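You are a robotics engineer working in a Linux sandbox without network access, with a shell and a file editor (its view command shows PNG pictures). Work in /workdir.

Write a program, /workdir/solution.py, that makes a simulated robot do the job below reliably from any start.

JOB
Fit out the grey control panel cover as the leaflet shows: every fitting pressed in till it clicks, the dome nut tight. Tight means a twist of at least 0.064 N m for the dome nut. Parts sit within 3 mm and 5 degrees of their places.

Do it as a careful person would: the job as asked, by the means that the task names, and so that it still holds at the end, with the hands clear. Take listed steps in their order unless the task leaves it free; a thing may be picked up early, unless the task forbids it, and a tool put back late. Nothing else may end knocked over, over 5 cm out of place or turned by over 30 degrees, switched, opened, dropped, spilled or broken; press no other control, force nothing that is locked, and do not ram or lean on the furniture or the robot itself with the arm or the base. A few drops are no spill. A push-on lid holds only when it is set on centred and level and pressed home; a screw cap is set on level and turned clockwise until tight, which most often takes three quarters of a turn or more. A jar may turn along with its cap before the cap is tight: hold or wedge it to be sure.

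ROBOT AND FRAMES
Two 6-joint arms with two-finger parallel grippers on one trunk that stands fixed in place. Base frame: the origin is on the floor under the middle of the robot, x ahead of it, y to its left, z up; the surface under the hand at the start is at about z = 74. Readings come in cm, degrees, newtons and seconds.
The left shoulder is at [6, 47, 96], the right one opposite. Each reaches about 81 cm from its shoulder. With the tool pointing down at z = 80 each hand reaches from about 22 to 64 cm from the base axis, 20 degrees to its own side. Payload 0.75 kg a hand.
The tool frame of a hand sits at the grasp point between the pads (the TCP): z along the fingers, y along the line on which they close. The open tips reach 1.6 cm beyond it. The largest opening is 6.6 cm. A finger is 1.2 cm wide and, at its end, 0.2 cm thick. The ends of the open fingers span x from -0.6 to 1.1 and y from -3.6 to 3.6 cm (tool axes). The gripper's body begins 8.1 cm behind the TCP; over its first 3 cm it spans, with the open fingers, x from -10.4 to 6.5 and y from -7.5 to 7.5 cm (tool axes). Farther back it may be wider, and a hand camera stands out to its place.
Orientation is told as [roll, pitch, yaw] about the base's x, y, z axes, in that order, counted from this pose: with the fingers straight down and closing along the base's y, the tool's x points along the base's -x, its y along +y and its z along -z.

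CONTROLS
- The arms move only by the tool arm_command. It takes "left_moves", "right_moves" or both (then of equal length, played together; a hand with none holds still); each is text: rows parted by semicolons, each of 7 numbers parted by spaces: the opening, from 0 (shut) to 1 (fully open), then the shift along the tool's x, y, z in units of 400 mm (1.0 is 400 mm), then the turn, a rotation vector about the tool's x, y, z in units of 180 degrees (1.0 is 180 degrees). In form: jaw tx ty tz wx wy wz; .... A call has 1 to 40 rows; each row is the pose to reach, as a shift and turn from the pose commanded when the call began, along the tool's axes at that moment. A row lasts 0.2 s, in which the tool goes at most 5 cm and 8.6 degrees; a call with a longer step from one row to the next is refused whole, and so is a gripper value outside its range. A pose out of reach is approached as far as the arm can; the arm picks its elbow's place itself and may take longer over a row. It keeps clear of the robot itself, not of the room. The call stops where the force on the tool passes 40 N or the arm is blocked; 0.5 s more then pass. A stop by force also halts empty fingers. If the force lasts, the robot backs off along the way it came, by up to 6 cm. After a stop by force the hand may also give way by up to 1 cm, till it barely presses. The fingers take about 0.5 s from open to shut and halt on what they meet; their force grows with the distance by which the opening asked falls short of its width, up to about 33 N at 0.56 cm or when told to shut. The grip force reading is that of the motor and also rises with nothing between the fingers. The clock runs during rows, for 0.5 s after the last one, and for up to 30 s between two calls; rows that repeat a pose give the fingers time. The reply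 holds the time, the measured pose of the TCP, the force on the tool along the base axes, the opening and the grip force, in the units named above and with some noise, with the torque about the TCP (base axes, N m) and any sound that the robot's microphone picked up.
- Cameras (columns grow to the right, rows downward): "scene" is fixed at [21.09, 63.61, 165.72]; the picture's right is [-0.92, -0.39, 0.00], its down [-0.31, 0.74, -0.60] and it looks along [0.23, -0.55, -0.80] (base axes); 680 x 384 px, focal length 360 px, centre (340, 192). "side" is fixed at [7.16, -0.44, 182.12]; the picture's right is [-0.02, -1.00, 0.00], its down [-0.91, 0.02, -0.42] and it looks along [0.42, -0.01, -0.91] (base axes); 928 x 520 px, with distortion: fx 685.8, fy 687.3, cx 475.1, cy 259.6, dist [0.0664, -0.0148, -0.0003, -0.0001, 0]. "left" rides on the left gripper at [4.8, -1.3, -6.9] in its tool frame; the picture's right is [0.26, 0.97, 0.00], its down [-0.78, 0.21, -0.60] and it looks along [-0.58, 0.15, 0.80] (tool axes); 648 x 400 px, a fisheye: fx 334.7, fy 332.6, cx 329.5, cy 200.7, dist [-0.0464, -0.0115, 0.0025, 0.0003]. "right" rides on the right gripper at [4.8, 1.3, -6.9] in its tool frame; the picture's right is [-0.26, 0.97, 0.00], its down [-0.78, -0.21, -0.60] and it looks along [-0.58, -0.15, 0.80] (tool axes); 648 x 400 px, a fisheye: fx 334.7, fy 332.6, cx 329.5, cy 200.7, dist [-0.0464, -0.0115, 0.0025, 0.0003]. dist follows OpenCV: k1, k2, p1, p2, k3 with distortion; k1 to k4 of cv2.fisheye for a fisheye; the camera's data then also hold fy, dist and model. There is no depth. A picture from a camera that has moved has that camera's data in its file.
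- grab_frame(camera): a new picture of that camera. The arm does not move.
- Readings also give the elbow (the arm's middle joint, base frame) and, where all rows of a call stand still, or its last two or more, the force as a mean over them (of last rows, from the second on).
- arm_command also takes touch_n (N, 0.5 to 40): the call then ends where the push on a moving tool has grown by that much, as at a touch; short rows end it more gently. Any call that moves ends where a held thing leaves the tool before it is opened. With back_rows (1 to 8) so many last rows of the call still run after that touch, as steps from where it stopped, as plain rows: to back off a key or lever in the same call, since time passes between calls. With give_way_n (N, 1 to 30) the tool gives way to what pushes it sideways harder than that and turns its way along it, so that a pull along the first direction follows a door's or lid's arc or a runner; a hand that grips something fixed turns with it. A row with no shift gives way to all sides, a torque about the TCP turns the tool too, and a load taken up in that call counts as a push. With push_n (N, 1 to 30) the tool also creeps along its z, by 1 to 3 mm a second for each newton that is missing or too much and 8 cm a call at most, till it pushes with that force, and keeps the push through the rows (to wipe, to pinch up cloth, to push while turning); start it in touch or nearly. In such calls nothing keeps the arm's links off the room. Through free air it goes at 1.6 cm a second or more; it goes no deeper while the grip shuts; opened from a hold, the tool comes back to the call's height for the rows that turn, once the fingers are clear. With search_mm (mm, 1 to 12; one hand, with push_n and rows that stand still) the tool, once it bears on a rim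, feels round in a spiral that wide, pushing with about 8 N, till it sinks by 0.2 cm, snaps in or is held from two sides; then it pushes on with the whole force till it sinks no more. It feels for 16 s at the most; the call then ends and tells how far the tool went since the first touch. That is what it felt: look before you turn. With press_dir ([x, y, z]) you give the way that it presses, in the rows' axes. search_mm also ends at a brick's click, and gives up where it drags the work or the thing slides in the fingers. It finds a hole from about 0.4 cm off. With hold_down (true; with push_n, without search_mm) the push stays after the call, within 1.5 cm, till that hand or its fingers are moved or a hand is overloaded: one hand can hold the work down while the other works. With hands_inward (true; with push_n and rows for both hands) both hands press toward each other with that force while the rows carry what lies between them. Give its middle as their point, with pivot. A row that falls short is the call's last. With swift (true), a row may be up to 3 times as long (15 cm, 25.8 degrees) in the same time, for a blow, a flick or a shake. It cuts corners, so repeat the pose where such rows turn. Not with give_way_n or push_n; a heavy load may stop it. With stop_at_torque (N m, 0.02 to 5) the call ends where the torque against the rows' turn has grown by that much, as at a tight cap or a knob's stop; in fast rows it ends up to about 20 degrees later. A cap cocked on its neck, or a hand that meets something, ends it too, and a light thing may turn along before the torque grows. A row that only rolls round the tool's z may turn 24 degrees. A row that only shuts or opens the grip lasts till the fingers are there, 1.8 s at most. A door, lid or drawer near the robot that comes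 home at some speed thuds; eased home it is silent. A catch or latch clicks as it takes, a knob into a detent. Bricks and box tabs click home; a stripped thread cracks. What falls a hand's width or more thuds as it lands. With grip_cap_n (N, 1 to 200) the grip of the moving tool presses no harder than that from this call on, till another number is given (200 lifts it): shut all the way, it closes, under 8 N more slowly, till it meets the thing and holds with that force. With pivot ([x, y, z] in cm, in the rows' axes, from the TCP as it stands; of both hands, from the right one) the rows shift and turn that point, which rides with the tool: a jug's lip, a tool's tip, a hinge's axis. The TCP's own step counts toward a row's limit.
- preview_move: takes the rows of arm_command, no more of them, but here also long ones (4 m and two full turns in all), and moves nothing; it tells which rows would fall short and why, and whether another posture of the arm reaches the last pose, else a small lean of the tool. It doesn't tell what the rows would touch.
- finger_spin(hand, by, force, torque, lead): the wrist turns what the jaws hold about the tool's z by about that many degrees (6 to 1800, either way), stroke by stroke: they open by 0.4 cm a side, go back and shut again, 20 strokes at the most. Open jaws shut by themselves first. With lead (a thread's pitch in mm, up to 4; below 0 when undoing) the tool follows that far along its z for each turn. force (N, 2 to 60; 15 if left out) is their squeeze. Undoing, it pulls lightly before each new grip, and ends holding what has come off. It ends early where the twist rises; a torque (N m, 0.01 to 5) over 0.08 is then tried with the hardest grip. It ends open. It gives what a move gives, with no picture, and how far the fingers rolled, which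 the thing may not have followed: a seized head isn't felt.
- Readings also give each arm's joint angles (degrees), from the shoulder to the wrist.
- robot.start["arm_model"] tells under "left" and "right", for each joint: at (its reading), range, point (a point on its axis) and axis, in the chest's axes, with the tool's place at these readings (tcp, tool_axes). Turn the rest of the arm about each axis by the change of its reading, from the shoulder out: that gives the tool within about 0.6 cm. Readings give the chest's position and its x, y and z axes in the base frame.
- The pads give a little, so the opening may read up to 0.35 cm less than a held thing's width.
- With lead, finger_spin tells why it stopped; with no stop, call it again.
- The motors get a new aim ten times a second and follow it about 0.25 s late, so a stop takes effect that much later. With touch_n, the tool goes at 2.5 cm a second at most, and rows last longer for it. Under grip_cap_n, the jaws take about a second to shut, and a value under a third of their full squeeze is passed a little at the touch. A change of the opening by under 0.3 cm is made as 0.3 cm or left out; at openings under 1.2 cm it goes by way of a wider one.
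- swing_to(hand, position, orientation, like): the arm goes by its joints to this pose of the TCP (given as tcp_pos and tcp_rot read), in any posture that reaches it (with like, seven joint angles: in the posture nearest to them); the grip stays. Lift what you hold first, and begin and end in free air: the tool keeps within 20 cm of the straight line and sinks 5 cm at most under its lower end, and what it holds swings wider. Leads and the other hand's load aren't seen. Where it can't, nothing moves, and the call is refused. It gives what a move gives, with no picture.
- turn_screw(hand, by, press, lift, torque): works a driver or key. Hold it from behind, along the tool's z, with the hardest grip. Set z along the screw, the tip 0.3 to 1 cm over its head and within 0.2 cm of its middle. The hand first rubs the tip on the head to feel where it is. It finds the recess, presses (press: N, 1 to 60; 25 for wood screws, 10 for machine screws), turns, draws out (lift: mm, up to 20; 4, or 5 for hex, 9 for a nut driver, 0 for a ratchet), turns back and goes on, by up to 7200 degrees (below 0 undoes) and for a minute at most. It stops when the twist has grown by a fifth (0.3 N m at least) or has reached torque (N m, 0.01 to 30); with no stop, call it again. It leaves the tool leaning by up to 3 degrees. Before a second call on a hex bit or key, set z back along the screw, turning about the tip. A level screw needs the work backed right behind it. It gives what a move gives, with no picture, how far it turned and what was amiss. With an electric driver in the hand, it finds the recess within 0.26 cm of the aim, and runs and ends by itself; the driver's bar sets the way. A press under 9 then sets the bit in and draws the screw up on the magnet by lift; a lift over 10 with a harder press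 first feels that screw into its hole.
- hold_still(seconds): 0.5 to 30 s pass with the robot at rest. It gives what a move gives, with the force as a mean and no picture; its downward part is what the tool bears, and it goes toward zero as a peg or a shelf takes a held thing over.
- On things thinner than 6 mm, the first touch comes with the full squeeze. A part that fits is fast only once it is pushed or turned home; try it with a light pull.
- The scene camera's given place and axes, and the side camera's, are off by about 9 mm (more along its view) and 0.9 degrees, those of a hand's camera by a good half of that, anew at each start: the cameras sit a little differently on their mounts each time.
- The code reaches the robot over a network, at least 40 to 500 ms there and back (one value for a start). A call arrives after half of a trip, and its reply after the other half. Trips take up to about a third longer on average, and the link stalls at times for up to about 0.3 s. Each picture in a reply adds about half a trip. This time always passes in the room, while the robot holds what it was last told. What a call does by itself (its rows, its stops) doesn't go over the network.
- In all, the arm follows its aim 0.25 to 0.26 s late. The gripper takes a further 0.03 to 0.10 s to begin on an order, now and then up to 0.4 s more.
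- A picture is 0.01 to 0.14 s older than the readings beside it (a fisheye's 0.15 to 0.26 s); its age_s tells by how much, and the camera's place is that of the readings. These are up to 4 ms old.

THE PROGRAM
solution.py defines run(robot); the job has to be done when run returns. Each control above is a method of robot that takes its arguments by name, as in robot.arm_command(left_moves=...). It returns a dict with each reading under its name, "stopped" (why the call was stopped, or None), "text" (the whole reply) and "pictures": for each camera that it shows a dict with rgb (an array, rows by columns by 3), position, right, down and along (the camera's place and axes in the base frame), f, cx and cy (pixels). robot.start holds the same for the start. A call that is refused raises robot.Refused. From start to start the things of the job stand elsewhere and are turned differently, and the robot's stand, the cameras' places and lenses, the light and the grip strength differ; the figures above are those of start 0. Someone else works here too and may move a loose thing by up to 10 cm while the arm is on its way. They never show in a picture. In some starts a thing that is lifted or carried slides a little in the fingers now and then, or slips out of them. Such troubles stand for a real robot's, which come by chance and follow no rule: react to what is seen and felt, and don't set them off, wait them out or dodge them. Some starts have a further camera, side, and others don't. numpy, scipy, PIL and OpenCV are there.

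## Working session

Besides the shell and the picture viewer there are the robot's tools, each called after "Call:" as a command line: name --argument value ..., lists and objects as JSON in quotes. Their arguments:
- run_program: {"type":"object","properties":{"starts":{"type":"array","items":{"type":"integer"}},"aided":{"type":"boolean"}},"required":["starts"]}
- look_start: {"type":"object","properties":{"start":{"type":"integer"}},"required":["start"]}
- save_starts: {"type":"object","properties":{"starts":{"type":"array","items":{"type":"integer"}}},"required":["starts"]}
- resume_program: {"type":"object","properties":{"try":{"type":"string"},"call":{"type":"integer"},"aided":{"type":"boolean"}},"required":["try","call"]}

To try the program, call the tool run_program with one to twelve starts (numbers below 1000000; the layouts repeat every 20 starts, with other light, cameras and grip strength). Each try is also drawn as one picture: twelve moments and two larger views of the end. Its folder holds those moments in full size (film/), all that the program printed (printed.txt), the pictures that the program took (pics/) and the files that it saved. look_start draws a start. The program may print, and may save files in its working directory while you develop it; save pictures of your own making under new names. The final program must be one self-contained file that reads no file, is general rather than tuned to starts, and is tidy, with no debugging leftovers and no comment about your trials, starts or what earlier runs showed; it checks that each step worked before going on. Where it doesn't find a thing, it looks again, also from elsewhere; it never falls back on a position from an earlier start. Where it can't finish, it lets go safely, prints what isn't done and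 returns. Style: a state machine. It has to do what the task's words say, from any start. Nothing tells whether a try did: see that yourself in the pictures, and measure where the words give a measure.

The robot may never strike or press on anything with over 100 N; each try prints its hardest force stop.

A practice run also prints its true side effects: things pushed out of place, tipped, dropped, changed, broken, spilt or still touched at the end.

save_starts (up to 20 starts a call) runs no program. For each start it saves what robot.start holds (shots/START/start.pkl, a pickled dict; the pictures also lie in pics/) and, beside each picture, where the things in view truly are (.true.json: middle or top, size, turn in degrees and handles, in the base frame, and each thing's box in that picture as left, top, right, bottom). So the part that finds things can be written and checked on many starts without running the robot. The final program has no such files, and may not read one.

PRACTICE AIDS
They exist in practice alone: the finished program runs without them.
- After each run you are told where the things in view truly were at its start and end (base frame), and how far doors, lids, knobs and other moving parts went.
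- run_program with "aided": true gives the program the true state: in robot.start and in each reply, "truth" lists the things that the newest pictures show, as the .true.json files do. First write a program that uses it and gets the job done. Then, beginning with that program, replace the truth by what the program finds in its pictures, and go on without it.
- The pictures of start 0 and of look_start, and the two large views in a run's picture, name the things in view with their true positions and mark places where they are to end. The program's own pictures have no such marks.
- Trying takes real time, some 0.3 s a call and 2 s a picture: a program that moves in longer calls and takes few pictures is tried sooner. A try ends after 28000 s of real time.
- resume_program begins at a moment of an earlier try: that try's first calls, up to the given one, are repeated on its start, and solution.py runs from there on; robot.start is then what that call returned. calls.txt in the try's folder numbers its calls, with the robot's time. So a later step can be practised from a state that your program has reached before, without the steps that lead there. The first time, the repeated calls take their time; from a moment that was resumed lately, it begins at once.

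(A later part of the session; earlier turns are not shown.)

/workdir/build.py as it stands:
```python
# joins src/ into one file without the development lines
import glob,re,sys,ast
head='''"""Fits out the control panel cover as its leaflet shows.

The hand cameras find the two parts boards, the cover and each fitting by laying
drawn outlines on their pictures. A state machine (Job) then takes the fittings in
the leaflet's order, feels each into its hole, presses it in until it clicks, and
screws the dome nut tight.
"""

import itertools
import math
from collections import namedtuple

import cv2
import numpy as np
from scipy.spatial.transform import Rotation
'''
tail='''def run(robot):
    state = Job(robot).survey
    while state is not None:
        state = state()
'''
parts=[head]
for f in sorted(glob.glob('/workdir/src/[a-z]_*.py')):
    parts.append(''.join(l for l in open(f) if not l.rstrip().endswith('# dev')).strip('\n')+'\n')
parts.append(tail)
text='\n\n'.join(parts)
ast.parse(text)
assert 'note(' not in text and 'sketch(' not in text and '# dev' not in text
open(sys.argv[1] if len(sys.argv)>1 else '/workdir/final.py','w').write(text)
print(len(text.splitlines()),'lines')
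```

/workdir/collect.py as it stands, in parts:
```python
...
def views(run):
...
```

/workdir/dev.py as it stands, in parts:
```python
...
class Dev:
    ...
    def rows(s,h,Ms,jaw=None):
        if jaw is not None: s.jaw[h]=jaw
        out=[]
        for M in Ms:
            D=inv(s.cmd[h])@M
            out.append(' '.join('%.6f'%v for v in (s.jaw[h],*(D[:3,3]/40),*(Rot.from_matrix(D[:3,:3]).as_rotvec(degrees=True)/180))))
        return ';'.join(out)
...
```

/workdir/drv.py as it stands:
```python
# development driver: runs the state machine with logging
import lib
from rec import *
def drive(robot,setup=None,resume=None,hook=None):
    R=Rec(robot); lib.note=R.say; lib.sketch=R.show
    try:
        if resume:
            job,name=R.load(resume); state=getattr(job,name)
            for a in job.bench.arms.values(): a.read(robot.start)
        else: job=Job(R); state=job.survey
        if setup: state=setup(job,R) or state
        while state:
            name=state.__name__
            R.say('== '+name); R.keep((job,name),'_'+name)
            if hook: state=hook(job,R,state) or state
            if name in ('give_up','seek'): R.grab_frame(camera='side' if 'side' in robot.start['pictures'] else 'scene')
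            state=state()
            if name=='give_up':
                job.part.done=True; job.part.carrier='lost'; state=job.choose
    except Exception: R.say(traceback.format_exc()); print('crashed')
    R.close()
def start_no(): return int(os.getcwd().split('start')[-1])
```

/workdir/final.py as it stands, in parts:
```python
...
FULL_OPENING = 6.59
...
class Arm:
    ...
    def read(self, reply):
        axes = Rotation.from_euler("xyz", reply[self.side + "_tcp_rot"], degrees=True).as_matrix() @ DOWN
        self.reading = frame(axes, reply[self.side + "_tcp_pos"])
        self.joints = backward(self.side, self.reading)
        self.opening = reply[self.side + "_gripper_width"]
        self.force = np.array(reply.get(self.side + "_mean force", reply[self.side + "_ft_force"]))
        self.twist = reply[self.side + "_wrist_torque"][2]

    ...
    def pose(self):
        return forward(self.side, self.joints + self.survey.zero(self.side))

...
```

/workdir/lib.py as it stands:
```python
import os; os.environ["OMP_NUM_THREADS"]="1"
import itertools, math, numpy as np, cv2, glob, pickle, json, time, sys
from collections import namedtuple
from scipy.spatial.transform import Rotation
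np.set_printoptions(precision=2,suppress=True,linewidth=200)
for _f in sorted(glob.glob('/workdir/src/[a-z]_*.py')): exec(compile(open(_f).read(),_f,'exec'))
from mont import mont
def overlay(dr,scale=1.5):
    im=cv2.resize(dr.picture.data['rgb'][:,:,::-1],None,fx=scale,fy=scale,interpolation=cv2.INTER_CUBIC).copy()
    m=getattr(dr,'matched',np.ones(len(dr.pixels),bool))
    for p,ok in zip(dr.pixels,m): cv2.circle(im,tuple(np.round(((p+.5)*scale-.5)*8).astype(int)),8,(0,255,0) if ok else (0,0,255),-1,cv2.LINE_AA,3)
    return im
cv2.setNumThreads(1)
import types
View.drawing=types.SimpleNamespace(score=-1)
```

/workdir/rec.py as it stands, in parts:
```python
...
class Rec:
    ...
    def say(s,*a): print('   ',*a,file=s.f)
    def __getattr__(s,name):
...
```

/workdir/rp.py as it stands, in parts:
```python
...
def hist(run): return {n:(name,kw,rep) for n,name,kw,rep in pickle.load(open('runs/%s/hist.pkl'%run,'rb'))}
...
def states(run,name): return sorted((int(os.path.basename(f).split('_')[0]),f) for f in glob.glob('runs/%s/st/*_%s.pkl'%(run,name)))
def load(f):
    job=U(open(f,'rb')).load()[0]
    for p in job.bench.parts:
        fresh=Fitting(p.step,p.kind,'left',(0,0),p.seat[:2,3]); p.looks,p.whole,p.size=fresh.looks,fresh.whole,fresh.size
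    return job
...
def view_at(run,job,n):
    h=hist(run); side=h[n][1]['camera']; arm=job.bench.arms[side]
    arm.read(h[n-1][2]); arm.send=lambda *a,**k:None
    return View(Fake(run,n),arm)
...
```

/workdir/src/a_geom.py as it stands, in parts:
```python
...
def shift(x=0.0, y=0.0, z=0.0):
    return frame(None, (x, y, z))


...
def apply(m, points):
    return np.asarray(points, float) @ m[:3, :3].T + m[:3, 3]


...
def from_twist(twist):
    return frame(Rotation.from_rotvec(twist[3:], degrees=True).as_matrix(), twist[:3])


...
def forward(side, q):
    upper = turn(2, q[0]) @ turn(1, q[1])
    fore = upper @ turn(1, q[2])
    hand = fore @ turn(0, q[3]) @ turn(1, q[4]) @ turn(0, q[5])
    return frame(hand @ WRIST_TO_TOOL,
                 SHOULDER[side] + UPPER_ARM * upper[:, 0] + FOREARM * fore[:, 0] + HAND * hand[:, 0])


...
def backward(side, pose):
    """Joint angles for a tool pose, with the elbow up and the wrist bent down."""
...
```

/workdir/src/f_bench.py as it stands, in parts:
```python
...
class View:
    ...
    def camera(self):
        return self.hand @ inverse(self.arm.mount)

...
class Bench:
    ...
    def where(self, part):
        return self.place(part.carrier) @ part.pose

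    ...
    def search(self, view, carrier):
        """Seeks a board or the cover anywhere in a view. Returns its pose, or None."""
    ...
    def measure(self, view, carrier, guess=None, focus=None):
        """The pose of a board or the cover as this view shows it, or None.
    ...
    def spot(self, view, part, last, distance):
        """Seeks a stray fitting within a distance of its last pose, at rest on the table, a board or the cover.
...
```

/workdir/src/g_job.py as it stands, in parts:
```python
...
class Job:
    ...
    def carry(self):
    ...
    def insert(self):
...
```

```bash
cd /workdir && cat > dropx.py <<'E'
import sys; sys.path.insert(0,'/workdir')
from drv import *
NAME={'rivet':'push rivet','grille':'vent grille','grommet':'rubber grommet','key':'push key','gland':'cable gland','bezel':'display bezel','collar':'stop collar'}
def hook(job,R,state):
    part,arm=job.part,job.arm
    if state.__name__=='seek':
        def seek():
            last=arm.pose@part.pose if part.carrier=='hand' else job.bench.where(part)
            nxt=job.seek(); name=NAME.get(part.kind,'lamp lens' if 'lamp' in part.kind else '')
            T=[x for x in R.hist[-1][3].get('truth',[]) if x['name']==name and math.dist(x['centre'][:2],last[:2,3])<25]
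            c=apply(job.bench.where(part),(0,0,(part.size.height-part.size.peg)/2)) if part.carrier else last[:3,3]
            R.say('RESULT truth',nxt.__name__,c,sorted([(round(math.dist(x['centre'],c),1),x['centre'],x['tilt']) for x in T])[:2])
            return nxt
        return seek
    if state.__name__!='carry' or getattr(part,'dropped',0): return
    def drop():
        part.dropped=1
        rng=np.random.default_rng(R.n+start_no()); frac=rng.uniform(0.1,0.85); info={}
        def cmd(**kw):
            key=arm.side+'_moves'; rows=kw[key].split(';')
            k=info['k']=int(frac*len(rows))
            kw[key]=';'.join(r if i<k else ' '.join(['%.4f'%min(1,(arm.opening0+0.8)/FULL_OPENING)]+r.split()[1:]) for i,r in enumerate(rows[:k+3]))
            raise StopIteration(R.__getattr__('arm_command')(**kw))
        arm.opening0=arm.opening
        R.arm_command=cmd
        try: job.carry()
        except StopIteration as e: rep=e.args[0]
        del R.arm_command
        arm.read(rep)
        kw=R.hist[-1][2]; last=np.array(kw[arm.side+'_moves'].split(';')[-1].split()[1:],float)*(40,40,40,180,180,180)
        arm.aim=backward(arm.side,forward(arm.side,job.aim0)@from_twist(last))
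        R.say('RESULT DROP',part.kind,(arm.pose@part.pose)[:3,3],'row',info['k'])
        return job.seek
    job.aim0=job.arm.aim
    return drop
def run(robot): drive(robot,hook=hook)
E
cat rec.py; cat sol_dev.py; cat res.sh; cp dropx.py solution.py; python3 build.py /tmp/x.py
```

```text
# development recorder
from lib import *
import os, traceback
class Rec:
    def __init__(s,robot,base=0):
        s._r=robot; s.start=robot.start; s.Refused=robot.Refused; s.n=base; s.f=open('dev.txt','a',buffering=1); s.t=robot.start['time_s']; s.w0=time.time(); s.hist=[]
    def say(s,*a): print('   ',*a,file=s.f)
    def __getattr__(s,name):
        if name.startswith('_'): raise AttributeError(name)
        def call(**kw):
            rep=getattr(s._r,name)(**kw); s.n+=1
            s.t=rep.get('time_s',s.t)
            opts={k:v for k,v in kw.items() if not k.endswith('_moves')}
            line='#%d t=%.1f w=%.0f %s %s'%(s.n,s.t,time.time()-s.w0,name,opts or '')
            hs=[k[:-6] for k in kw if k.endswith('_moves')]+([kw['hand']] if 'hand' in kw else [])
            for h in hs:
                line+=' %s rows %d p%s F%s w%.2f g%.0f'%(h[0],kw.get(h+'_moves','').count(';')+1,rep[h+'_tcp_pos'],rep.get(h+'_mean force',rep[h+'_ft_force']),rep[h+'_gripper_width'],rep[h+'_grasp_force'])
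            if rep.get('stopped'): line+=' STOP '+str(rep['stopped'])
            if name!='grab_frame':
                for l in rep['text'].split('\n'):
                    if l.strip() and not l.startswith(('left_','right_','time_s','chest','left joints','right joints')): line+='\n      >> '+l[:300]
            print(line,file=s.f)
            s.hist.append((s.n,name,kw,{k:v for k,v in rep.items() if k!='pictures'}))
            return rep
        return call
    def show(s,view,tag): 
        os.makedirs('ov',exist_ok=True)
        if hasattr(view.drawing,'pixels'): cv2.imwrite('ov/%03d_%s.jpg'%(s.n,tag),overlay(view.drawing,1.5),[1,88])
    def keep(s,obj,tag=''):
        os.makedirs('st',exist_ok=True)
        class P(pickle.Pickler):
            def persistent_id(self,o): return 'robot' if o is s else None
        with open('st/%03d%s.pkl'%(s.n,tag),'wb') as f: P(f).dump(obj)
    def load(s,path):
        class U(pickle.Unpickler):
            def persistent_load(self,i): return s
        s.n=int(os.path.basename(path)[:-4].split('_')[0])
        return U(open(path,'rb')).load()
    def close(s): pickle.dump(s.hist,open('hist.pkl','wb'))
import sys; sys.path.insert(0,'/workdir')
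from drv import *
def run(robot): drive(robot)
#!/bin/bash
# batch summary: res.sh NNN
for d in runs/$1_start*; do echo "${d#runs/} $(grep -o '^#[0-9]* t=[0-9]*' $d/dev.txt | tail -1): $(grep -h RESULT $d/dev.txt | sed "s/ *RESULT //; s/ \['snap'\]//; s/ \[\]//; s/ True//; s/ False/!/; s/ lamp//; s/pushed [a-z]*/P/; s/  */ /g" | tr '\n' ';')"; grep -A30 Traceback $d/dev.txt | tail -8; done
1796 lines
```

Call:
run_program --starts '[121,126,132,104]' --aided true

```text
start 121: the program ran to its end; ended at 2927 s after 1367 calls; force stops 20, the hardest at 40 N; side effects: none; picture: runs/032_start121/film.png
truly, at the start (base frame, cm): stop collar middle [47.5, -37.2, 76.2], turned -98.0 degrees; display bezel middle [50.0, 46.8, 76.2], turned -79.0 degrees; vent grille middle [52.0, 36.5, 76.2], turned -79.0 degrees; vent grille middle [57.2, -26.3, 76.2], turned -98.0 degrees; lamp lens middle [50.5, -23.8, 76.4], turned -98.0 degrees; lamp lens middle [45.5, 33.6, 76.4], turned -79.0 degrees; lamp lens middle [44.4, 39.0, 76.4], turned -79.0 degrees; push key middle [40.1, 33.6, 76.2], turned -79.0 degrees; push key middle [45.1, -24.0, 76.2], turned -98.0 degrees; rubber grommet middle [43.0, 45.9, 76.2], turned -79.0 degrees; rubber grommet middle [49.6, -29.7, 76.2], turned -98.0 degrees; cable gland middle [38.4, 39.9, 76.5], turned -79.0 degrees; push rivet middle [35.3, 32.1, 76.0], turned -79.0 degrees; push rivet middle [34.1, 36.9, 76.0], turned -79.0 degrees; push rivet middle [40.2, -22.8, 76.0], turned -98.0 degrees; push rivet middle [39.5, -27.7, 76.0], turned -98.0 degrees
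truly, at the end (base frame, cm): stop collar middle [48.0, -3.9, 79.2], turned -94.0 degrees; display bezel middle [58.6, 5.1, 79.2], turned -90.0 degrees; vent grille middle [58.6, 14.6, 79.2], turned -90.0 degrees; vent grille middle [57.2, -26.2, 76.2], turned -98.0 degrees; lamp lens middle [50.6, -23.8, 76.4], turned -99.0 degrees; lamp lens middle [52.6, 5.1, 79.4], turned -20.0 degrees; lamp lens middle [58.8, 1.2, 76.2], turned -49.0 degrees; push key middle [46.7, 7.7, 79.9], turned -90.0 degrees; push key middle [47.0, 2.5, 79.2], turned -90.0 degrees; rubber grommet middle [53.2, 18.6, 79.3], turned -103.0 degrees; rubber grommet middle [49.6, -29.7, 76.2], turned -81.0 degrees; cable gland middle [48.0, 14.1, 79.6], turned 0.0 degrees; push rivet middle [45.2, 25.7, 74.8], turned 75.0 degrees; push rivet middle [27.8, 32.1, 74.8], turned -80.0 degrees; push rivet middle [61.0, -9.7, 79.1], turned 113.0 degrees; push rivet middle [45.6, -29.6, 77.0], turned -103.0 degrees
All fittings are in and the dome nut is tight.

start 126: the program ran to its end; ended at 2602 s after 1188 calls; force stops 0; side effects: none; picture: runs/032_start126/film.png
truly, at the start (base frame, cm): stop collar middle [52.0, -35.9, 76.2], turned -91.0 degrees; display bezel middle [55.4, 46.9, 76.2], turned -77.0 degrees; vent grille middle [57.7, 36.6, 76.2], turned -77.0 degrees; vent grille middle [60.2, -23.9, 76.2], turned -91.0 degrees; lamp lens middle [53.3, -22.2, 76.4], turned -91.0 degrees; lamp lens middle [51.2, 33.7, 76.4], turned -77.0 degrees; lamp lens middle [50.0, 39.0, 76.4], turned -77.0 degrees; push key middle [45.8, 33.5, 76.2], turned -77.0 degrees; push key middle [47.9, -23.1, 76.2], turned -91.0 degrees; rubber grommet middle [48.5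, 45.9, 76.2], turned -77.0 degrees; rubber grommet middle [53.1, -28.2, 76.2], turned -91.0 degrees; cable gland middle [44.0, 39.8, 76.5], turned -77.0 degrees; push rivet middle [41.0, 31.9, 76.0], turned -77.0 degrees; push rivet middle [39.7, 36.8, 76.0], turned -77.0 degrees; push rivet middle [43.0, -22.5, 76.0], turned -91.0 degrees; push rivet middle [42.8, -27.5, 76.0], turned -91.0 degrees
truly, at the end (base frame, cm): stop collar middle [48.0, -3.9, 79.2], turned -94.0 degrees; display bezel middle [64.1, 35.1, 76.0], turned -108.0 degrees; vent grille middle [58.6, 14.6, 79.2], turned -90.0 degrees; vent grille middle [58.6, -4.4, 79.2], turned -90.0 degrees; lamp lens middle [52.6, 9.6, 79.4], turned 86.0 degrees; lamp lens middle [52.6, 5.1, 79.4], turned 158.0 degrees; lamp lens middle [52.6, 0.6, 79.4], turned -16.0 degrees; push key middle [47.0, 7.7, 79.2], turned -90.0 degrees; push key middle [47.0, 2.5, 79.2], turned -90.0 degrees; rubber grommet middle [53.2, 18.6, 79.3], turned -107.0 degrees; rubber grommet middle [53.2, -8.4, 79.3], turned -69.0 degrees; push rivet middle [61.0, 19.9, 79.1], turned -34.0 degrees; push rivet middle [61.0, -9.7, 79.1], turned -75.0 degrees; push rivet middle [45.4, -9.7, 79.1], turned 124.0 degrees; display module middle [58.5, 6.2, 78.5], turned 90.0 degrees; mushroom button middle [48.8, -2.8, 81.9], turned -76.0 degrees
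All fittings are in and the dome nut is tight.

start 132: the program ran to its end; ended at 2793 s after 1342 calls; force stops 6, the hardest at 58 N; side effects: none; picture: runs/032_start132/film.png
truly, at the start (base frame, cm): stop collar middle [39.9, -36.9, 76.2], turned -107.0 degrees; display bezel middle [64.9, 43.4, 76.2], turned -89.0 degrees; vent grille middle [65.1, 32.9, 76.2], turned -89.0 degrees; vent grille middle [51.2, -27.7, 76.2], turned -107.0 degrees; lamp lens middle [45.0, -24.1, 76.4], turned -107.0 degrees; lamp lens middle [58.1, 31.2, 76.4], turned -89.0 degrees; lamp lens middle [58.0, 36.7, 76.4], turned -89.0 degrees; push key middle [52.8, 32.1, 76.2], turned -89.0 degrees; push key middle [39.6, -23.5, 76.2], turned -107.0 degrees; rubber grommet middle [57.9, 43.7, 76.2], turned -89.0 degrees; rubber grommet middle [43.2, -29.9, 76.2], turned -107.0 degrees; cable gland middle [52.3, 38.6, 76.5], turned -89.0 degrees; push rivet middle [47.8, 31.6, 76.0], turned -89.0 degrees; push rivet middle [47.5, 36.6, 76.0], turned -89.0 degrees; push rivet middle [35.0, -21.5, 76.0], turned -107.0 degrees; push rivet middle [33.5, -26.3, 76.0], turned -107.0 degrees
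truly, at the end (base frame, cm): stop collar middle [48.0, -3.9, 79.2], turned -100.0 degrees; display bezel middle [70.9, 8.2, 75.0], turned -69.0 degrees; vent grille middle [58.6, 14.6, 79.2], turned -90.0 degrees; vent grille middle [58.6, -4.4, 79.2], turned -90.0 degrees; lamp lens middle [29.0, 9.0, 75.0], turned -153.0 degrees; lamp lens middle [52.6, 5.1, 79.4], turned -81.0 degrees; lamp lens middle [75.8, 22.3, 75.0], turned 130.0 degrees; push key middle [37.6, 2.7, 75.2], turned -95.0 degrees; push key middle [47.0, 2.5, 79.2], turned -90.0 degrees; rubber grommet middle [56.9, 43.8, 76.2], turned -86.0 degrees; rubber grommet middle [53.2, -8.4, 79.3], turned -96.0 degrees; cable gland middle [30.8, -1.6, 75.3], turned 94.0 degrees; push rivet middle [61.0, 19.9, 79.1], turned 102.0 degrees; push rivet middle [45.4, 19.9, 79.1], turned -107.0 degrees; push rivet middle [61.0, -9.7, 79.1], turned -124.0 degrees; push rivet middle [55.7, -16.7, 74.8], turned -64.0 degrees
All fittings are in and the dome nut is tight.

start 104: the program ran to its end; ended at 2270 s after 1082 calls; force stops 6, the hardest at 43 N; side effects: none; picture: runs/032_start104/film.png
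truly, at the start (base frame, cm): stop collar middle [50.2, -37.4, 76.2], turned -80.0 degrees; display bezel middle [48.1, 43.9, 76.2], turned -77.0 degrees; vent grille middle [50.4, 33.7, 76.2], turned -77.0 degrees; vent grille middle [55.9, -24.0, 76.2], turned -80.0 degrees; lamp lens middle [48.7, -23.8, 76.4], turned -80.0 degrees; lamp lens middle [43.9, 30.7, 76.4], turned -77.0 degrees; lamp lens middle [42.7, 36.0, 76.4], turned -77.0 degrees; push key middle [38.5, 30.5, 76.2], turned -77.0 degrees; push key middle [43.7, -25.7, 76.2], turned -80.0 degrees; rubber grommet middle [41.2, 42.8, 76.2], turned -77.0 degrees; rubber grommet middle [49.8, -29.7, 76.2], turned -80.0 degrees; cable gland middle [36.7, 36.7, 76.5], turned -77.0 degrees; push rivet middle [33.8, 28.9, 76.0], turned -77.0 degrees; push rivet middle [32.5, 33.7, 76.0], turned -77.0 degrees; push rivet middle [38.7, -26.1, 76.0], turned -80.0 degrees; push rivet middle [39.6, -31.0, 76.0], turned -80.0 degrees
truly, at the end (base frame, cm): stop collar middle [48.0, -3.9, 79.2], turned -81.0 degrees; display bezel middle [58.6, 5.1, 79.2], turned -90.0 degrees; vent grille middle [58.6, 14.6, 79.2], turned -89.0 degrees; vent grille middle [61.5, -16.7, 76.0], turned -1.0 degrees; lamp lens middle [18.2, 8.3, 75.0], turned -120.0 degrees; lamp lens middle [52.6, 5.1, 79.4], turned -94.0 degrees; lamp lens middle [52.6, 0.6, 79.4], turned 2.0 degrees; push key middle [47.0, 7.7, 79.2], turned -90.0 degrees; push key middle [52.5, -18.2, 75.5], turned -122.0 degrees; rubber grommet middle [50.5, 34.8, 76.1], turned 33.0 degrees; rubber grommet middle [53.2, -8.5, 80.1], turned 104.0 degrees; cable gland middle [48.0, 14.1, 79.6], turned -89.0 degrees; push rivet middle [61.0, 19.9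, 79.1], turned 36.0 degrees; push rivet middle [45.4, 19.9, 79.1], turned -87.0 degrees; push rivet middle [59.9, -9.8, 80.3], turned -41.0 degrees; push rivet middle [25.9, -39.2, 74.7], turned -40.0 degrees
All fittings are in and the dome nut is tight.
```

```bash
cd /workdir; cat > dr.py <<'E'
import sys,glob,re
for f in sorted(glob.glob('runs/%s_*/dev.txt'%sys.argv[1])):
    print('#####',f.split('/')[1]); cur=[]; n='0'
    def flush():
        if cur and (len(sys.argv)>2 or any(('GIVE' in c or 'STOP' in c) for c in cur) or sum('seek' in c for c in cur)>1): print(' ; '.join(cur)[:900])
        elif cur: print(cur[0].split('[')[0],'ok',[c for c in cur if c.startswith('stray')][-1:] )
    for l in open(f):
        m=re.match(r'#(\d+)',l)
        if m:
            n=m[1]
            if 'STOP' in l and 'torque' not in l.split('STOP')[1]: cur.append('STOP#'+n)
        if 'RESULT' in l:
            t=re.sub(r'\s+',' ',l.split('RESULT')[1].strip()); t=re.sub(r'(\.\d)\d',r'\1',t)
            if t.startswith('DROP'): flush(); cur=[]; t='#%s %s'%(n,t[5:].split(' row')[0])
            if t.startswith('seek'): t='seek#%s %s'%(n,t.split('[')[0].split()[-1])
            if t.startswith('stray'): t=t.split('moved')[0]+'dz'+t.split()[-1].strip(']') if t.split()[-1]!=']' else t.split('moved')[0]+'dz'+t.split()[-2]
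            if t.startswith('truth'): m=re.search(r'\[\((.*?)\)',t); t='T(%s)'%(m[1] if m else '')
            cur.append(t.replace("['snap']",''))
    flush()
E
python3 dr.py 032
```

```text
##### 032_start104
#20 rivet  ok ['stray [59.0 26.2 75.1] tilt 92 dz0.3']
#74 rivet  ok ['stray [34.3 31.9 77.4] tilt 0 dz-0.0']
#108 rivet [ 50.2 -18.0 86.2] ; seek#109 hand ; stray [ 41.1 -22.9 76.4] tilt 0 dz-1.0 ; T(1.1, [41.2, -22.6, 77.3], 180) ; rivet False 1 [] ; STOP#146 ; pushed rivet False ; inspect 0.4 [-0.4 0.0 -1.1 0.2 0.3 -0. ] ; GIVE UP rivet cover 6.6
#161 rivet [ 41.7 -27.6 85.7 ] ; seek#162 hand ; stray [ 60.0 -10.4 80.1] tilt 180 dz-0.0 ; T(45.0, [25.9, -39.2, 74.7], 71) ; GIVE UP rivet table 6.6
#191 grille [58.3 -7.4 84.9] ; seek#192 hand ; T(13.3, [61.5, -16.8, 76.1], 150) ; GIVE UP grille None 6.5
#217 grommet [53.2 -9.0 84.8] ; seek#218 hand ; stray [ 52.9 -18.4 73.8] tilt 0 dz-1.0 ; T(1.1, [52.9, -18.0, 74.9], 180) ; grommet False 1 [] ; pushed grommet False ; inspect 0.5 [ 0.0 -0.0 -0.0 0.1 -0.0 -0. ] ; pushed grommet False ; inspect 0.5 [ 0.2 0.1 0.0 -0.0 0.0 -0. ] ; grommet False 1 [] ; STOP#285 ; pushed grommet False ; inspect 0.5 [-0.3 -0.3 -0.1 0.5 -0.5 -0. ] ; grommet False 1 [] ; STOP#312 ; pushed grommet False ; inspect 0.5 [-0.1 -0.0 -0.0 0.1 -0.5 -0. ] ; pushed grommet False ; inspect 0.5 [ 0.2 -0.0 0. 0.3 0.0 -0. ] ; grommet False 1 [] ; STOP#349 ; pushed grommet False ; inspect 0.5 [-0.1 0.1 -0.0 -0.1 -0.5 0. ] ; STOP#360 ; pushed grommet False ; inspect 0.4 [-0.1 0.0 -0.0 0.2 -0.5 0. ] ; grommet False 1 [] ; STOP#386 ; pushed grommet False ; inspect 0.5 [ 0.0 0.1 -0.0 -0.2 -0.1 0. ] ; pushed grommet False ; inspect 0.5 [-0.1 0.0 -0.0 -0.0 -0.4 -0. ] ; GIVE UP gromm
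#415 grille [51.3 32.6 85.2] ; seek#416 hand ; stray [51.1 34.5 77.7] tilt 13 dz-0.2 ; T(0.8, [50.9, 35.0, 77.2], 0) ; seek#435 table ; stray [51.5 35.8 77.2] tilt 0 dz0.0 ; T(0.6, [51.2, 36.3, 77.2], 0) ; grille True 1 
#469 grommet [53.1 22.1 85.7] ; seek#470 hand ; T(16.1, [50.5, 34.8, 76.1], 132) ; GIVE UP grommet None 6.6
#519 green lamp  ok ['stray [40.3 34.3 77.2] tilt 92 dz0.0']
#609 yellow lamp  ok ['stray [45.5 28.0 77.3] tilt 0 dz-0.0']
#645 red lamp [32.8 2.7 77.6] ; seek#646 hand ; T(15.8, [18.2, 8.3, 75.0], 96) ; GIVE UP red lamp None 6.6
#674 key [48.6 -9.4 85.2] ; seek#675 hand ; stray [ 51.7 -18.8 75.7] tilt 74 dz0.6 ; T(0.5, [51.8, -18.3, 75.6], 90) ; GIVE UP key table 6.5
#695 key  ok ['stray [39.1 29.7 77.4] tilt 0 dz-0.0']
#727 gland  ok ['stray [36.3 35.9 76.4] tilt 0 dz-0.9']
#847 bezel  ok ['stray [50.1 41.8 77.1] tilt 0 dz-0.0']
#890 collar  ok ['stray [ 50.1 -37.8 76.1] tilt 0 dz-0.1']
#925 stop button [49.0 -6.7 85.0] ; seek#926 hand ; stray [ 47.5 -17.7 76.7] tilt 180 dz0.9 ; T() ; seek#939 table ; stray [ 48.4 -17.5 75.4] tilt 79 dz-0.1 ; T() ; GIVE UP stop button table 6.5
#958 window  ok ['stray [45.9 -7.9 81.1 ] tilt 16 dz0.0']
#999 nut  ok ['stray [42.4 33.4 76.2] tilt 0 dz0.0']
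##### 032_start121
#20 rivet [55.6 22.0 86.6] ; seek#21 hand ; stray [52.7 18.8 78.8] tilt 6 dz-1.4 ; T(10.8, [45.6, 25.9, 74.8], 92) ; GIVE UP rivet table 6.6
#40 rivet [42.1 26.1 85.9] ; seek#41 hand ; stray [44.9 26.2 74.8] tilt 92 dz-0.0 ; T(0.6, [45.6, 25.9, 74.8], 92) ; GIVE UP rivet table 6.5
#62 rivet [ 40.7 -21.8 85.2] ; seek#63 hand ; stray [ 39.3 -21.7 76.5] tilt 0 dz-0.9 ; T(0.8, [39.9, -22.3, 76.7], 46) ; rivet False 2 [] ; pushed rivet False ; inspect 0.1 [-0.1 0.3 -0.1 0.0 -0.5 -0. ] ; seek#105 cover ; stray [58.3 -8.8 79.9] tilt 92 dz-0.1 ; T(0.5, [58.8, -9.2, 80.0], 92) ; rivet False 1 [] ; pushed rivet True
#161 rivet [ 42.1 -22.3 85.8 ] ; seek#162 hand ; stray [ 38.2 -28.5 76.6] tilt 0 dz-0.8 ; T(0.7, [38.9, -28.3, 76.8], 62) ; STOP#179 ; seek#180 hand ; stray [ 47.1 -29.6 76.8] tilt 92 dz-0.1 ; T(0.4, [47.3, -30.1, 77.0], 92) ; GIVE UP rivet table 6.5
#199 grille [ 57.1 -25.2 85.2 ] ; seek#200 hand ; stray [ 57.3 -25.8 75.0] tilt 0 dz-2.1 ; T(1.2, [57.3, -26.2, 76.2], 0) ; GIVE UP grille table 6.5
#219 grommet [ 51.2 -25.0 85.6] ; seek#220 hand ; stray [ 49.4 -29.3 76. ] tilt 0 dz-1.1 ; T(0.4, [49.6, -29.7, 76.2], 0) ; GIVE UP grommet table 6.5
#240 grille  ok ['stray [58.4 15.4 80.7] tilt 0 dz0.5']
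#282 grommet  ok ['stray [42.1 46.1 76.5] tilt 0 dz-0.5']
#319 green lamp [51.8 1.8 81.7] ; seek#320 hand ; T(9.0, [58.8, 1.2, 76.2], 96) ; GIVE UP green lamp None 6.5
#351 yellow lamp  ok ['stray [46.0 27.0 75.0] tilt 92 dz-0.0']
#429 red lamp [ 50.2 -23.4 83.3] ; seek#430 hand ; stray [ 50.3 -23.5 75.9] tilt 6 dz-1.0 ; T(0.4, [50.6, -23.7, 76.4], 0) ; GIVE UP red lamp table 6.5
#450 key  ok ['stray [48.8 -7.9 80.5] tilt 0 dz-0.0']
#485 key [39.6 33.7 83.7] ; seek#486 hand ; stray [38.8 33.5 76.4] tilt 0 dz-1.1 ; T(1.1, [39.8, 33.5, 76.9], 35) ; key False 13 [] ; STOP#548 ; pushed key False ; inspect 0.5 [-0.4 -0.0 0.4 0.1 -1.2 -0.0] ; STOP#567 ; key False 1 [] ; STOP#577 ; pushed key False ; inspect 0.4 [-0.5 0.0 0.4 -0.1 -0.0 -0.1 ] ; key False 3 [] ; STOP#612 ; pushed key False ; inspect 0.4 [-0.5 -0. 0.4 -0.0 -0.1 -0.2] ; key False 3 [] ; STOP#644 ; pushed key False ; inspect 0.5 [-0.5 -0. 0.4 0.4 -0.4 -0.0] ; STOP#668 ; key False 5 [] ; STOP#678 ; pushed key False ; inspect 0.5 [-0.5 0.0 0.4 0.0 0.1 -0.0] ; key False 2 [] ; STOP#709 ; pushed key False ; inspect 0.5 [-0.5 0.0 0.4 -0.2 -0.0 -0.3 ] ; key False 1 [] ; STOP#739 ; pushed key False ; inspect 0.5 [-0.5 0.0 0.4 0.3 -0.6 -0.0] ; key False 2 [] ; STOP#770 ; pushed key False ; inspect 0.5 [-0.5 -0.0 0.4 0.3 -0.1 -0.0] ; GIVE UP key cover 6.5
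#785 gland [47.3 14.2 82.1] ; seek#786 hand ; stray [47.8 13.7 79.2] tilt 0 dz-1.2 ; T(0.8, [48.2, 13.5, 80.2], 31) ; gland False 1 [] ; STOP#820 ; pushed gland False ; inspect 0.3 [ 0.0 -0.1 0.3 1.7 0.6 -5.7] ; pushed gland False ; inspect 0.2 [ 0.0 -0.1 0.4 1.6 0.9 -4.4] ; seek#837 cover ; stray [47.7 13.8 79.2] tilt 0 dz-1.1 ; T(0.7, [48.1, 13.6, 80.2], 33) ; gland False 1 [] ; STOP#876 ; STOP#877 ; pushed gland False ; inspect 0.2 [ 0.2 -0.1 0.2 0.4 0.6 -0.7 ] ; seek#881 cover ; stray [48.0 13.1 79.7 ] tilt 92 dz-0.8 ; T(0.9, [48.5, 13.6, 80.5], 34) ; seek#922 table ; stray [33.5 0.5 75.6] tilt 88 dz0.4 ; T(0.7, [33.8, 0.4, 75.3], 90) ; gland True 2 
#999 bezel [59.0 11.8 85.2] ; seek#1000 hand ; stray [56.9 29.6 75.1] tilt 0 dz0.1 ; T(0.7, [57.6, 29.5, 75.1], 2) ; STOP#1016 ; seek#1017 hand ; stray [60.9 29.7 75.3 ] tilt 0 dz0.3 ; T(0.7, [61.6, 29.5, 75.1], 1) ; STOP#1035 ; STOP#1042 ; STOP#1046 ; STOP#1050 ; STOP#1055 ; STOP#1059 ; STOP#1063 ; STOP#1067 ; bezel False 10 [] ; pushed bezel True
#1090 collar  ok ['stray [ 48.4 -35.9 76.9] tilt 0 dz-0.0']
#1124 stop button  ok ['stray [ 50.5 -10.3 80.8] tilt 92 dz-0.0']
#1201 window  ok ['stray [33.8 2.3 75.4] tilt 0 dz0.1']
#1265 nut  ok ['stray [39.7 40.9 76.2] tilt 0 dz0.0']
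##### 032_start126
#20 rivet  ok ['stray [53.1 25.1 75.4] tilt 0 dz0.1']
#55 rivet  ok ['stray [42.3 33.9 77.5] tilt 0 dz0.0']
#89 rivet  ok ['stray [ 42.7 -23.0 76.4] tilt 0 dz-1.0']
#132 rivet [ 45.7 -11.2 85.4] ; seek#133 hand ; stray [ 42.4 -18.2 74.2] tilt 0 dz-1.0 ; T(1.1, [42.5, -17.8, 75.1], 180) ; rivet False 1 [] ; pushed rivet False ; inspect 0.2 [-0.3 -0.3 -0.3 1.1 -0.0 0. ] ; seek#168 cover ; stray [ 44.9 -10.8 79.5] tilt 0 dz-1.0 ; T(1.1, [44.9, -10.3, 80.3], 180) ; rivet False 1 [] ; pushed rivet False ; inspect 0.6 [-0.2 -0.3 0. 0.5 0.2 0. ] ; rivet False 1 [] ; pushed rivet False ; inspect 0.4 [-0.4 -0.1 -0.0 -0.0 0.0 0. ] ; rivet False 1 [] ; pushed rivet False ; inspect 0.2 [ 0.2 0.1 0.3 -0.3 0.6 0. ] ; seek#260 cover ; stray [46.0 -9.6 80.5 ] tilt 180 dz0.2 ; T(0.6, [46.0, -9.2, 80.3], 180) ; rivet True 1 
#331 grille  ok ['stray [ 59.8 -24.3 77.3] tilt 0 dz0.1']
#376 grommet  ok ['stray [53.4 -9.1 79.4] tilt 1 dz-0.1']
#415 grille  ok ['stray [58.7 35.7 76.4] tilt 0 dz0.2']
#509 grommet  ok ['stray [53.8 17.4 79.6] tilt 4 dz-0.1']
#551 green lamp  ok ['stray [43.7 35.3 76.9] tilt 79 dz-0.3']
#618 red lamp  ok ['stray [ 56.4 -27.1 77.4] tilt 92 dz0.2']
#682 yellow lamp  ok ['stray [57.8 28.5 75.1] tilt 83 dz0.4']
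#753 key  ok ['stray [47.6 30.3 77.6] tilt 0 dz0.1']
#788 key  ok ['stray [ 47.4 -23.8 76.3] tilt 1 dz-0.5']
#821 collar  ok ['stray [ 51.4 -36.7 76.4] tilt 1 dz-0.0']
#858 gland  ok ['stray [46.8 35.4 77.5] tilt 0 dz0.1']
#893 bezel [61.7 16.9 85.2] ; seek#894 hand ; T(20.5, [64.1, 35.1, 76.0], 36) ; GIVE UP bezel None 6.5
#920 nut  ok ['stray [49.7 17.9 79.3] tilt 0 dz0.1']
#1013 stop button [ 50.2 -20.7 85.5] ; seek#1014 hand ; stray [ 41.1 -28.5 76.4] tilt 1 dz-0.3 ; T() ; stop button False 1 [] ; pushed stop button False ; inspect 0.1 [ 0.0 0.3 0.8 -1.1 1.3 0. ] ; seek#1073 cover ; T() ; GIVE UP stop button None 6.5
#1114 window [46.5 -8.2 85.0] ; seek#1115 hand ; stray [ 52.6 -23.8 77.8] tilt 3 dz-0.5 ; T() ; window False 1 [] ; pushed window False ; inspect 0.3 [ 0.0 -0.0 -1.4 -0.3 1.8 -0.2] ; pushed window False ; inspect 0.3 [ 0.0 -0.0 -1.4 -0.4 1.6 -0.3] ; GIVE UP window cover 6.5
##### 032_start132
#20 rivet  ok ['stray [47.9 29.3 77.1] tilt 92 dz0.0']
#89 rivet  ok ['stray [45.4 21.3 80.3] tilt 0 dz-0.1']
#131 rivet  ok ['stray [ 55.9 -11.0 80.4] tilt 0 dz-0.1']
#176 rivet [ 42.6 -15.3 86.2 ] ; seek#177 hand ; stray [ 55.6 -16.4 74.7] tilt 92 dz-0.0 ; T(0.3, [55.7, -16.7, 74.8], 92) ; GIVE UP rivet table 6.5
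#198 grille  ok ['stray [ 51.1 -27.4 76.5] tilt 3 dz-0.0']
#254 grommet  ok ['stray [ 42.9 -29.8 76.5] tilt 0 dz-0.5']
#298 grille  ok ['stray [63.7 29.6 77.5] tilt 0 dz0.3']
#335 grommet [57.2 43.5 85.4] ; seek#336 hand ; stray [57.0 43.9 76.0] tilt 0 dz-1.0 ; T(0.7, [57.7, 43.8, 76.2], 0) ; GIVE UP grommet table 6.5
#356 green lamp [58.5 18.8 85.1] ; seek#357 hand ; T(15.2, [57.9, 31.3, 76.4], 0) ; GIVE UP green lamp None 6.5
#395 yellow lamp  ok ['stray [64.3 30.3 77.1] tilt 0 dz-0.2']
#437 red lamp [33.1 2.9 83.3] ; seek#438 hand ; stray [30.6 9.8 72.6 ] tilt 92 dz-2.4 ; T(2.5, [30.0, 9.5, 75.0], 96) ; GIVE UP red lamp table 6.5 ; STOP#466
#466 key [ 39.9 -23.4 79.2] ; seek#467 hand ; STOP#477 ; stray [ 39.7 -23.4 76.2] tilt 2 dz-0.4 ; T(0.0, [39.7, -23.5, 76.2], 0) ; key True 1 
#514 key [49.0 12.4 84.8] ; seek#515 hand ; stray [52.5 32.5 78.9] tilt 74 dz1.6 ; T(1.8, [53.1, 32.0, 77.3], 118) ; seek#537 table ; stray [52.4 32.2 77.3 ] tilt 74 dz-0.0 ; T(0.7, [53.1, 32.0, 77.3], 118) ; STOP#571 ; seek#572 hand ; stray [31.1 -5.1 75.6] tilt 74 dz0.5 ; T(0.5, [31.4, -5.6, 75.5], 135) ; GIVE UP key table 3.9
#881 gland [51.6 36.1 85.3] ; seek#882 hand ; stray [51.0 38.9 78.5] tilt 180 dz0.5 ; T(1.5, [51.9, 38.7, 77.0], 18) ; seek#910 table ; T(1.8, [31.0, 0.8, 75.3], 90) ; GIVE UP gland None 6.5
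#941 collar  ok ['stray [ 48.3 -24.2 77.0] tilt 0 dz0.0']
#980 bezel [59.1 5.7 84.6] ; seek#981 hand ; T(15.4, [70.9, 8.2, 75.0], 180) ; GIVE UP bezel None 6.5
#1004 nut [48.7 16.5 85.2] ; seek#1005 hand ; stray [50.9 27.0 76.2] tilt 177 dz0.6 ; T() ; GIVE UP nut table 6.5
#1024 stop button  ok ['stray [ 35.8 -31.0 77.8 ] tilt 75 dz-0.0']
#1098 window [ 49.1 -28.6 85.5] ; seek#1099 hand ; stray [ 48.3 -35.7 77.6] tilt 0 dz0.1 ; T() ; window False 1 [] ; STOP#1146 ; pushed window False ; inspect 0.9 [-0.5 0.3 -1.0 -0.0 0.0 0.1] ; window False 1 [] ; STOP#1173 ; pushed window False ; inspect 0.9 [-0.5 0.5 -1.0 0.0 0.0 0.2] ; window False 1 [] ; pushed window False ; inspect 0.9 [-0.3 0.3 -1. 0.1 0.0 0.4] ; window False 1 [] ; STOP#1226 ; pushed window False ; inspect 0.9 [-0.4 0.5 -1.0 -0.0 0.1 -0.1] ; window False 1 [] ; STOP#1252 ; pushed window False ; inspect 0.9 [-0.5 0.6 -1.0 -0.0 0.0 0.1] ; window False 1 [] ; pushed window False ; inspect 0.9 [-0.4 0.4 -1.0 0.1 -0.0 0.7] ; window False 1 [] ; STOP#1305 ; pushed window False ; inspect 0.9 [-0.5 0.6 -1.0 0.0 0.0 0.2] ; window False 1 [] ; pushed window False ; inspect 0.9 [-0.3 0.4 -0.9 0.1 0.0 0.5] ; GIVE UP window cover 6.5
```

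```bash
cd /workdir && cat > t25.py <<'E'
# near-view data set from a forced-drop run
from rp import *
import re
NAME={'rivet':'push rivet','grille':'vent grille','grommet':'rubber grommet','key':'push key','gland':'cable gland','bezel':'display bezel','collar':'stop collar'}
def near_cases(tag):
    for d in sorted(glob.glob('runs/%s_*'%tag)):
        run=d[5:]; grabs=[]; n=0; S=dict(states(run,'seek'))
        for l in open(d+'/dev.txt'):
            m=re.match(r'#(\d+) .*? (\w+) ',l)
            if l.startswith('#'):
                n=int(l[1:].split()[0])
                if "grab_frame" in l and ("'left'" in l or "'right'" in l): grabs.append(n)
            if '== seek' in l: at=n
            if 'RESULT stray' in l:
                p=np.array(l.split('[')[1].split(']')[0].split(),float)
                yield run,S[at],grabs[-2:],p
if __name__=='__main__':
    out=[]
    for run,f,(a,b_),p in near_cases(sys.argv[1]):
        j=load(f); part=j.part; b=j.bench; part.carrier=None; views=[]; lines=[]; pose=shift(*p); poses=[]
        for n in (a,b_):
            v=view_at(run,j,n)
            for c in (j.arm.side,'cover'): b.measure(v,c)
            q=b.spot(v,part,pose,3.0); pose=pose if q is None else q; poses.append(pose)
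            lines.append((v.camera[:3,3],apply(pose,(0,0,0.6*part.size.height))))
            v.drawing=v.best=None; v.picture._blurred={}; views.append(v)
        for arm in b.arms.values(): arm.__dict__.pop('send',None)
        name=NAME.get(part.kind,'lamp lens' if 'lamp' in part.kind else '')
        T=[x for x in hist(run)[b_][2]['truth'] if x['name']==name and math.dist(x['centre'][:2],p[:2])<3]
        t=min(T,key=lambda x:math.dist(x['centre'],p)) if T else None
        for v in views: v.picture.rgb=None
        out.append((run,a,j,views,poses,lines,t))
    pickle.dump(out,open('near_%s.pkl'%sys.argv[1],'wb')); print(len(out)); print(out[0][-1])
E
time python3 t25.py 032
```

```text
81
{'name': 'push rivet', 'centre': [58.8, 26.5, 74.8], 'size': [1.6, 1.6, 2.3], 'yaw': 175.0, 'tilt': 92, 'foot_top_z': [73.8, 75.8]}
real	2m54.358s
user	2m49.790s
sys	0m4.276s
```

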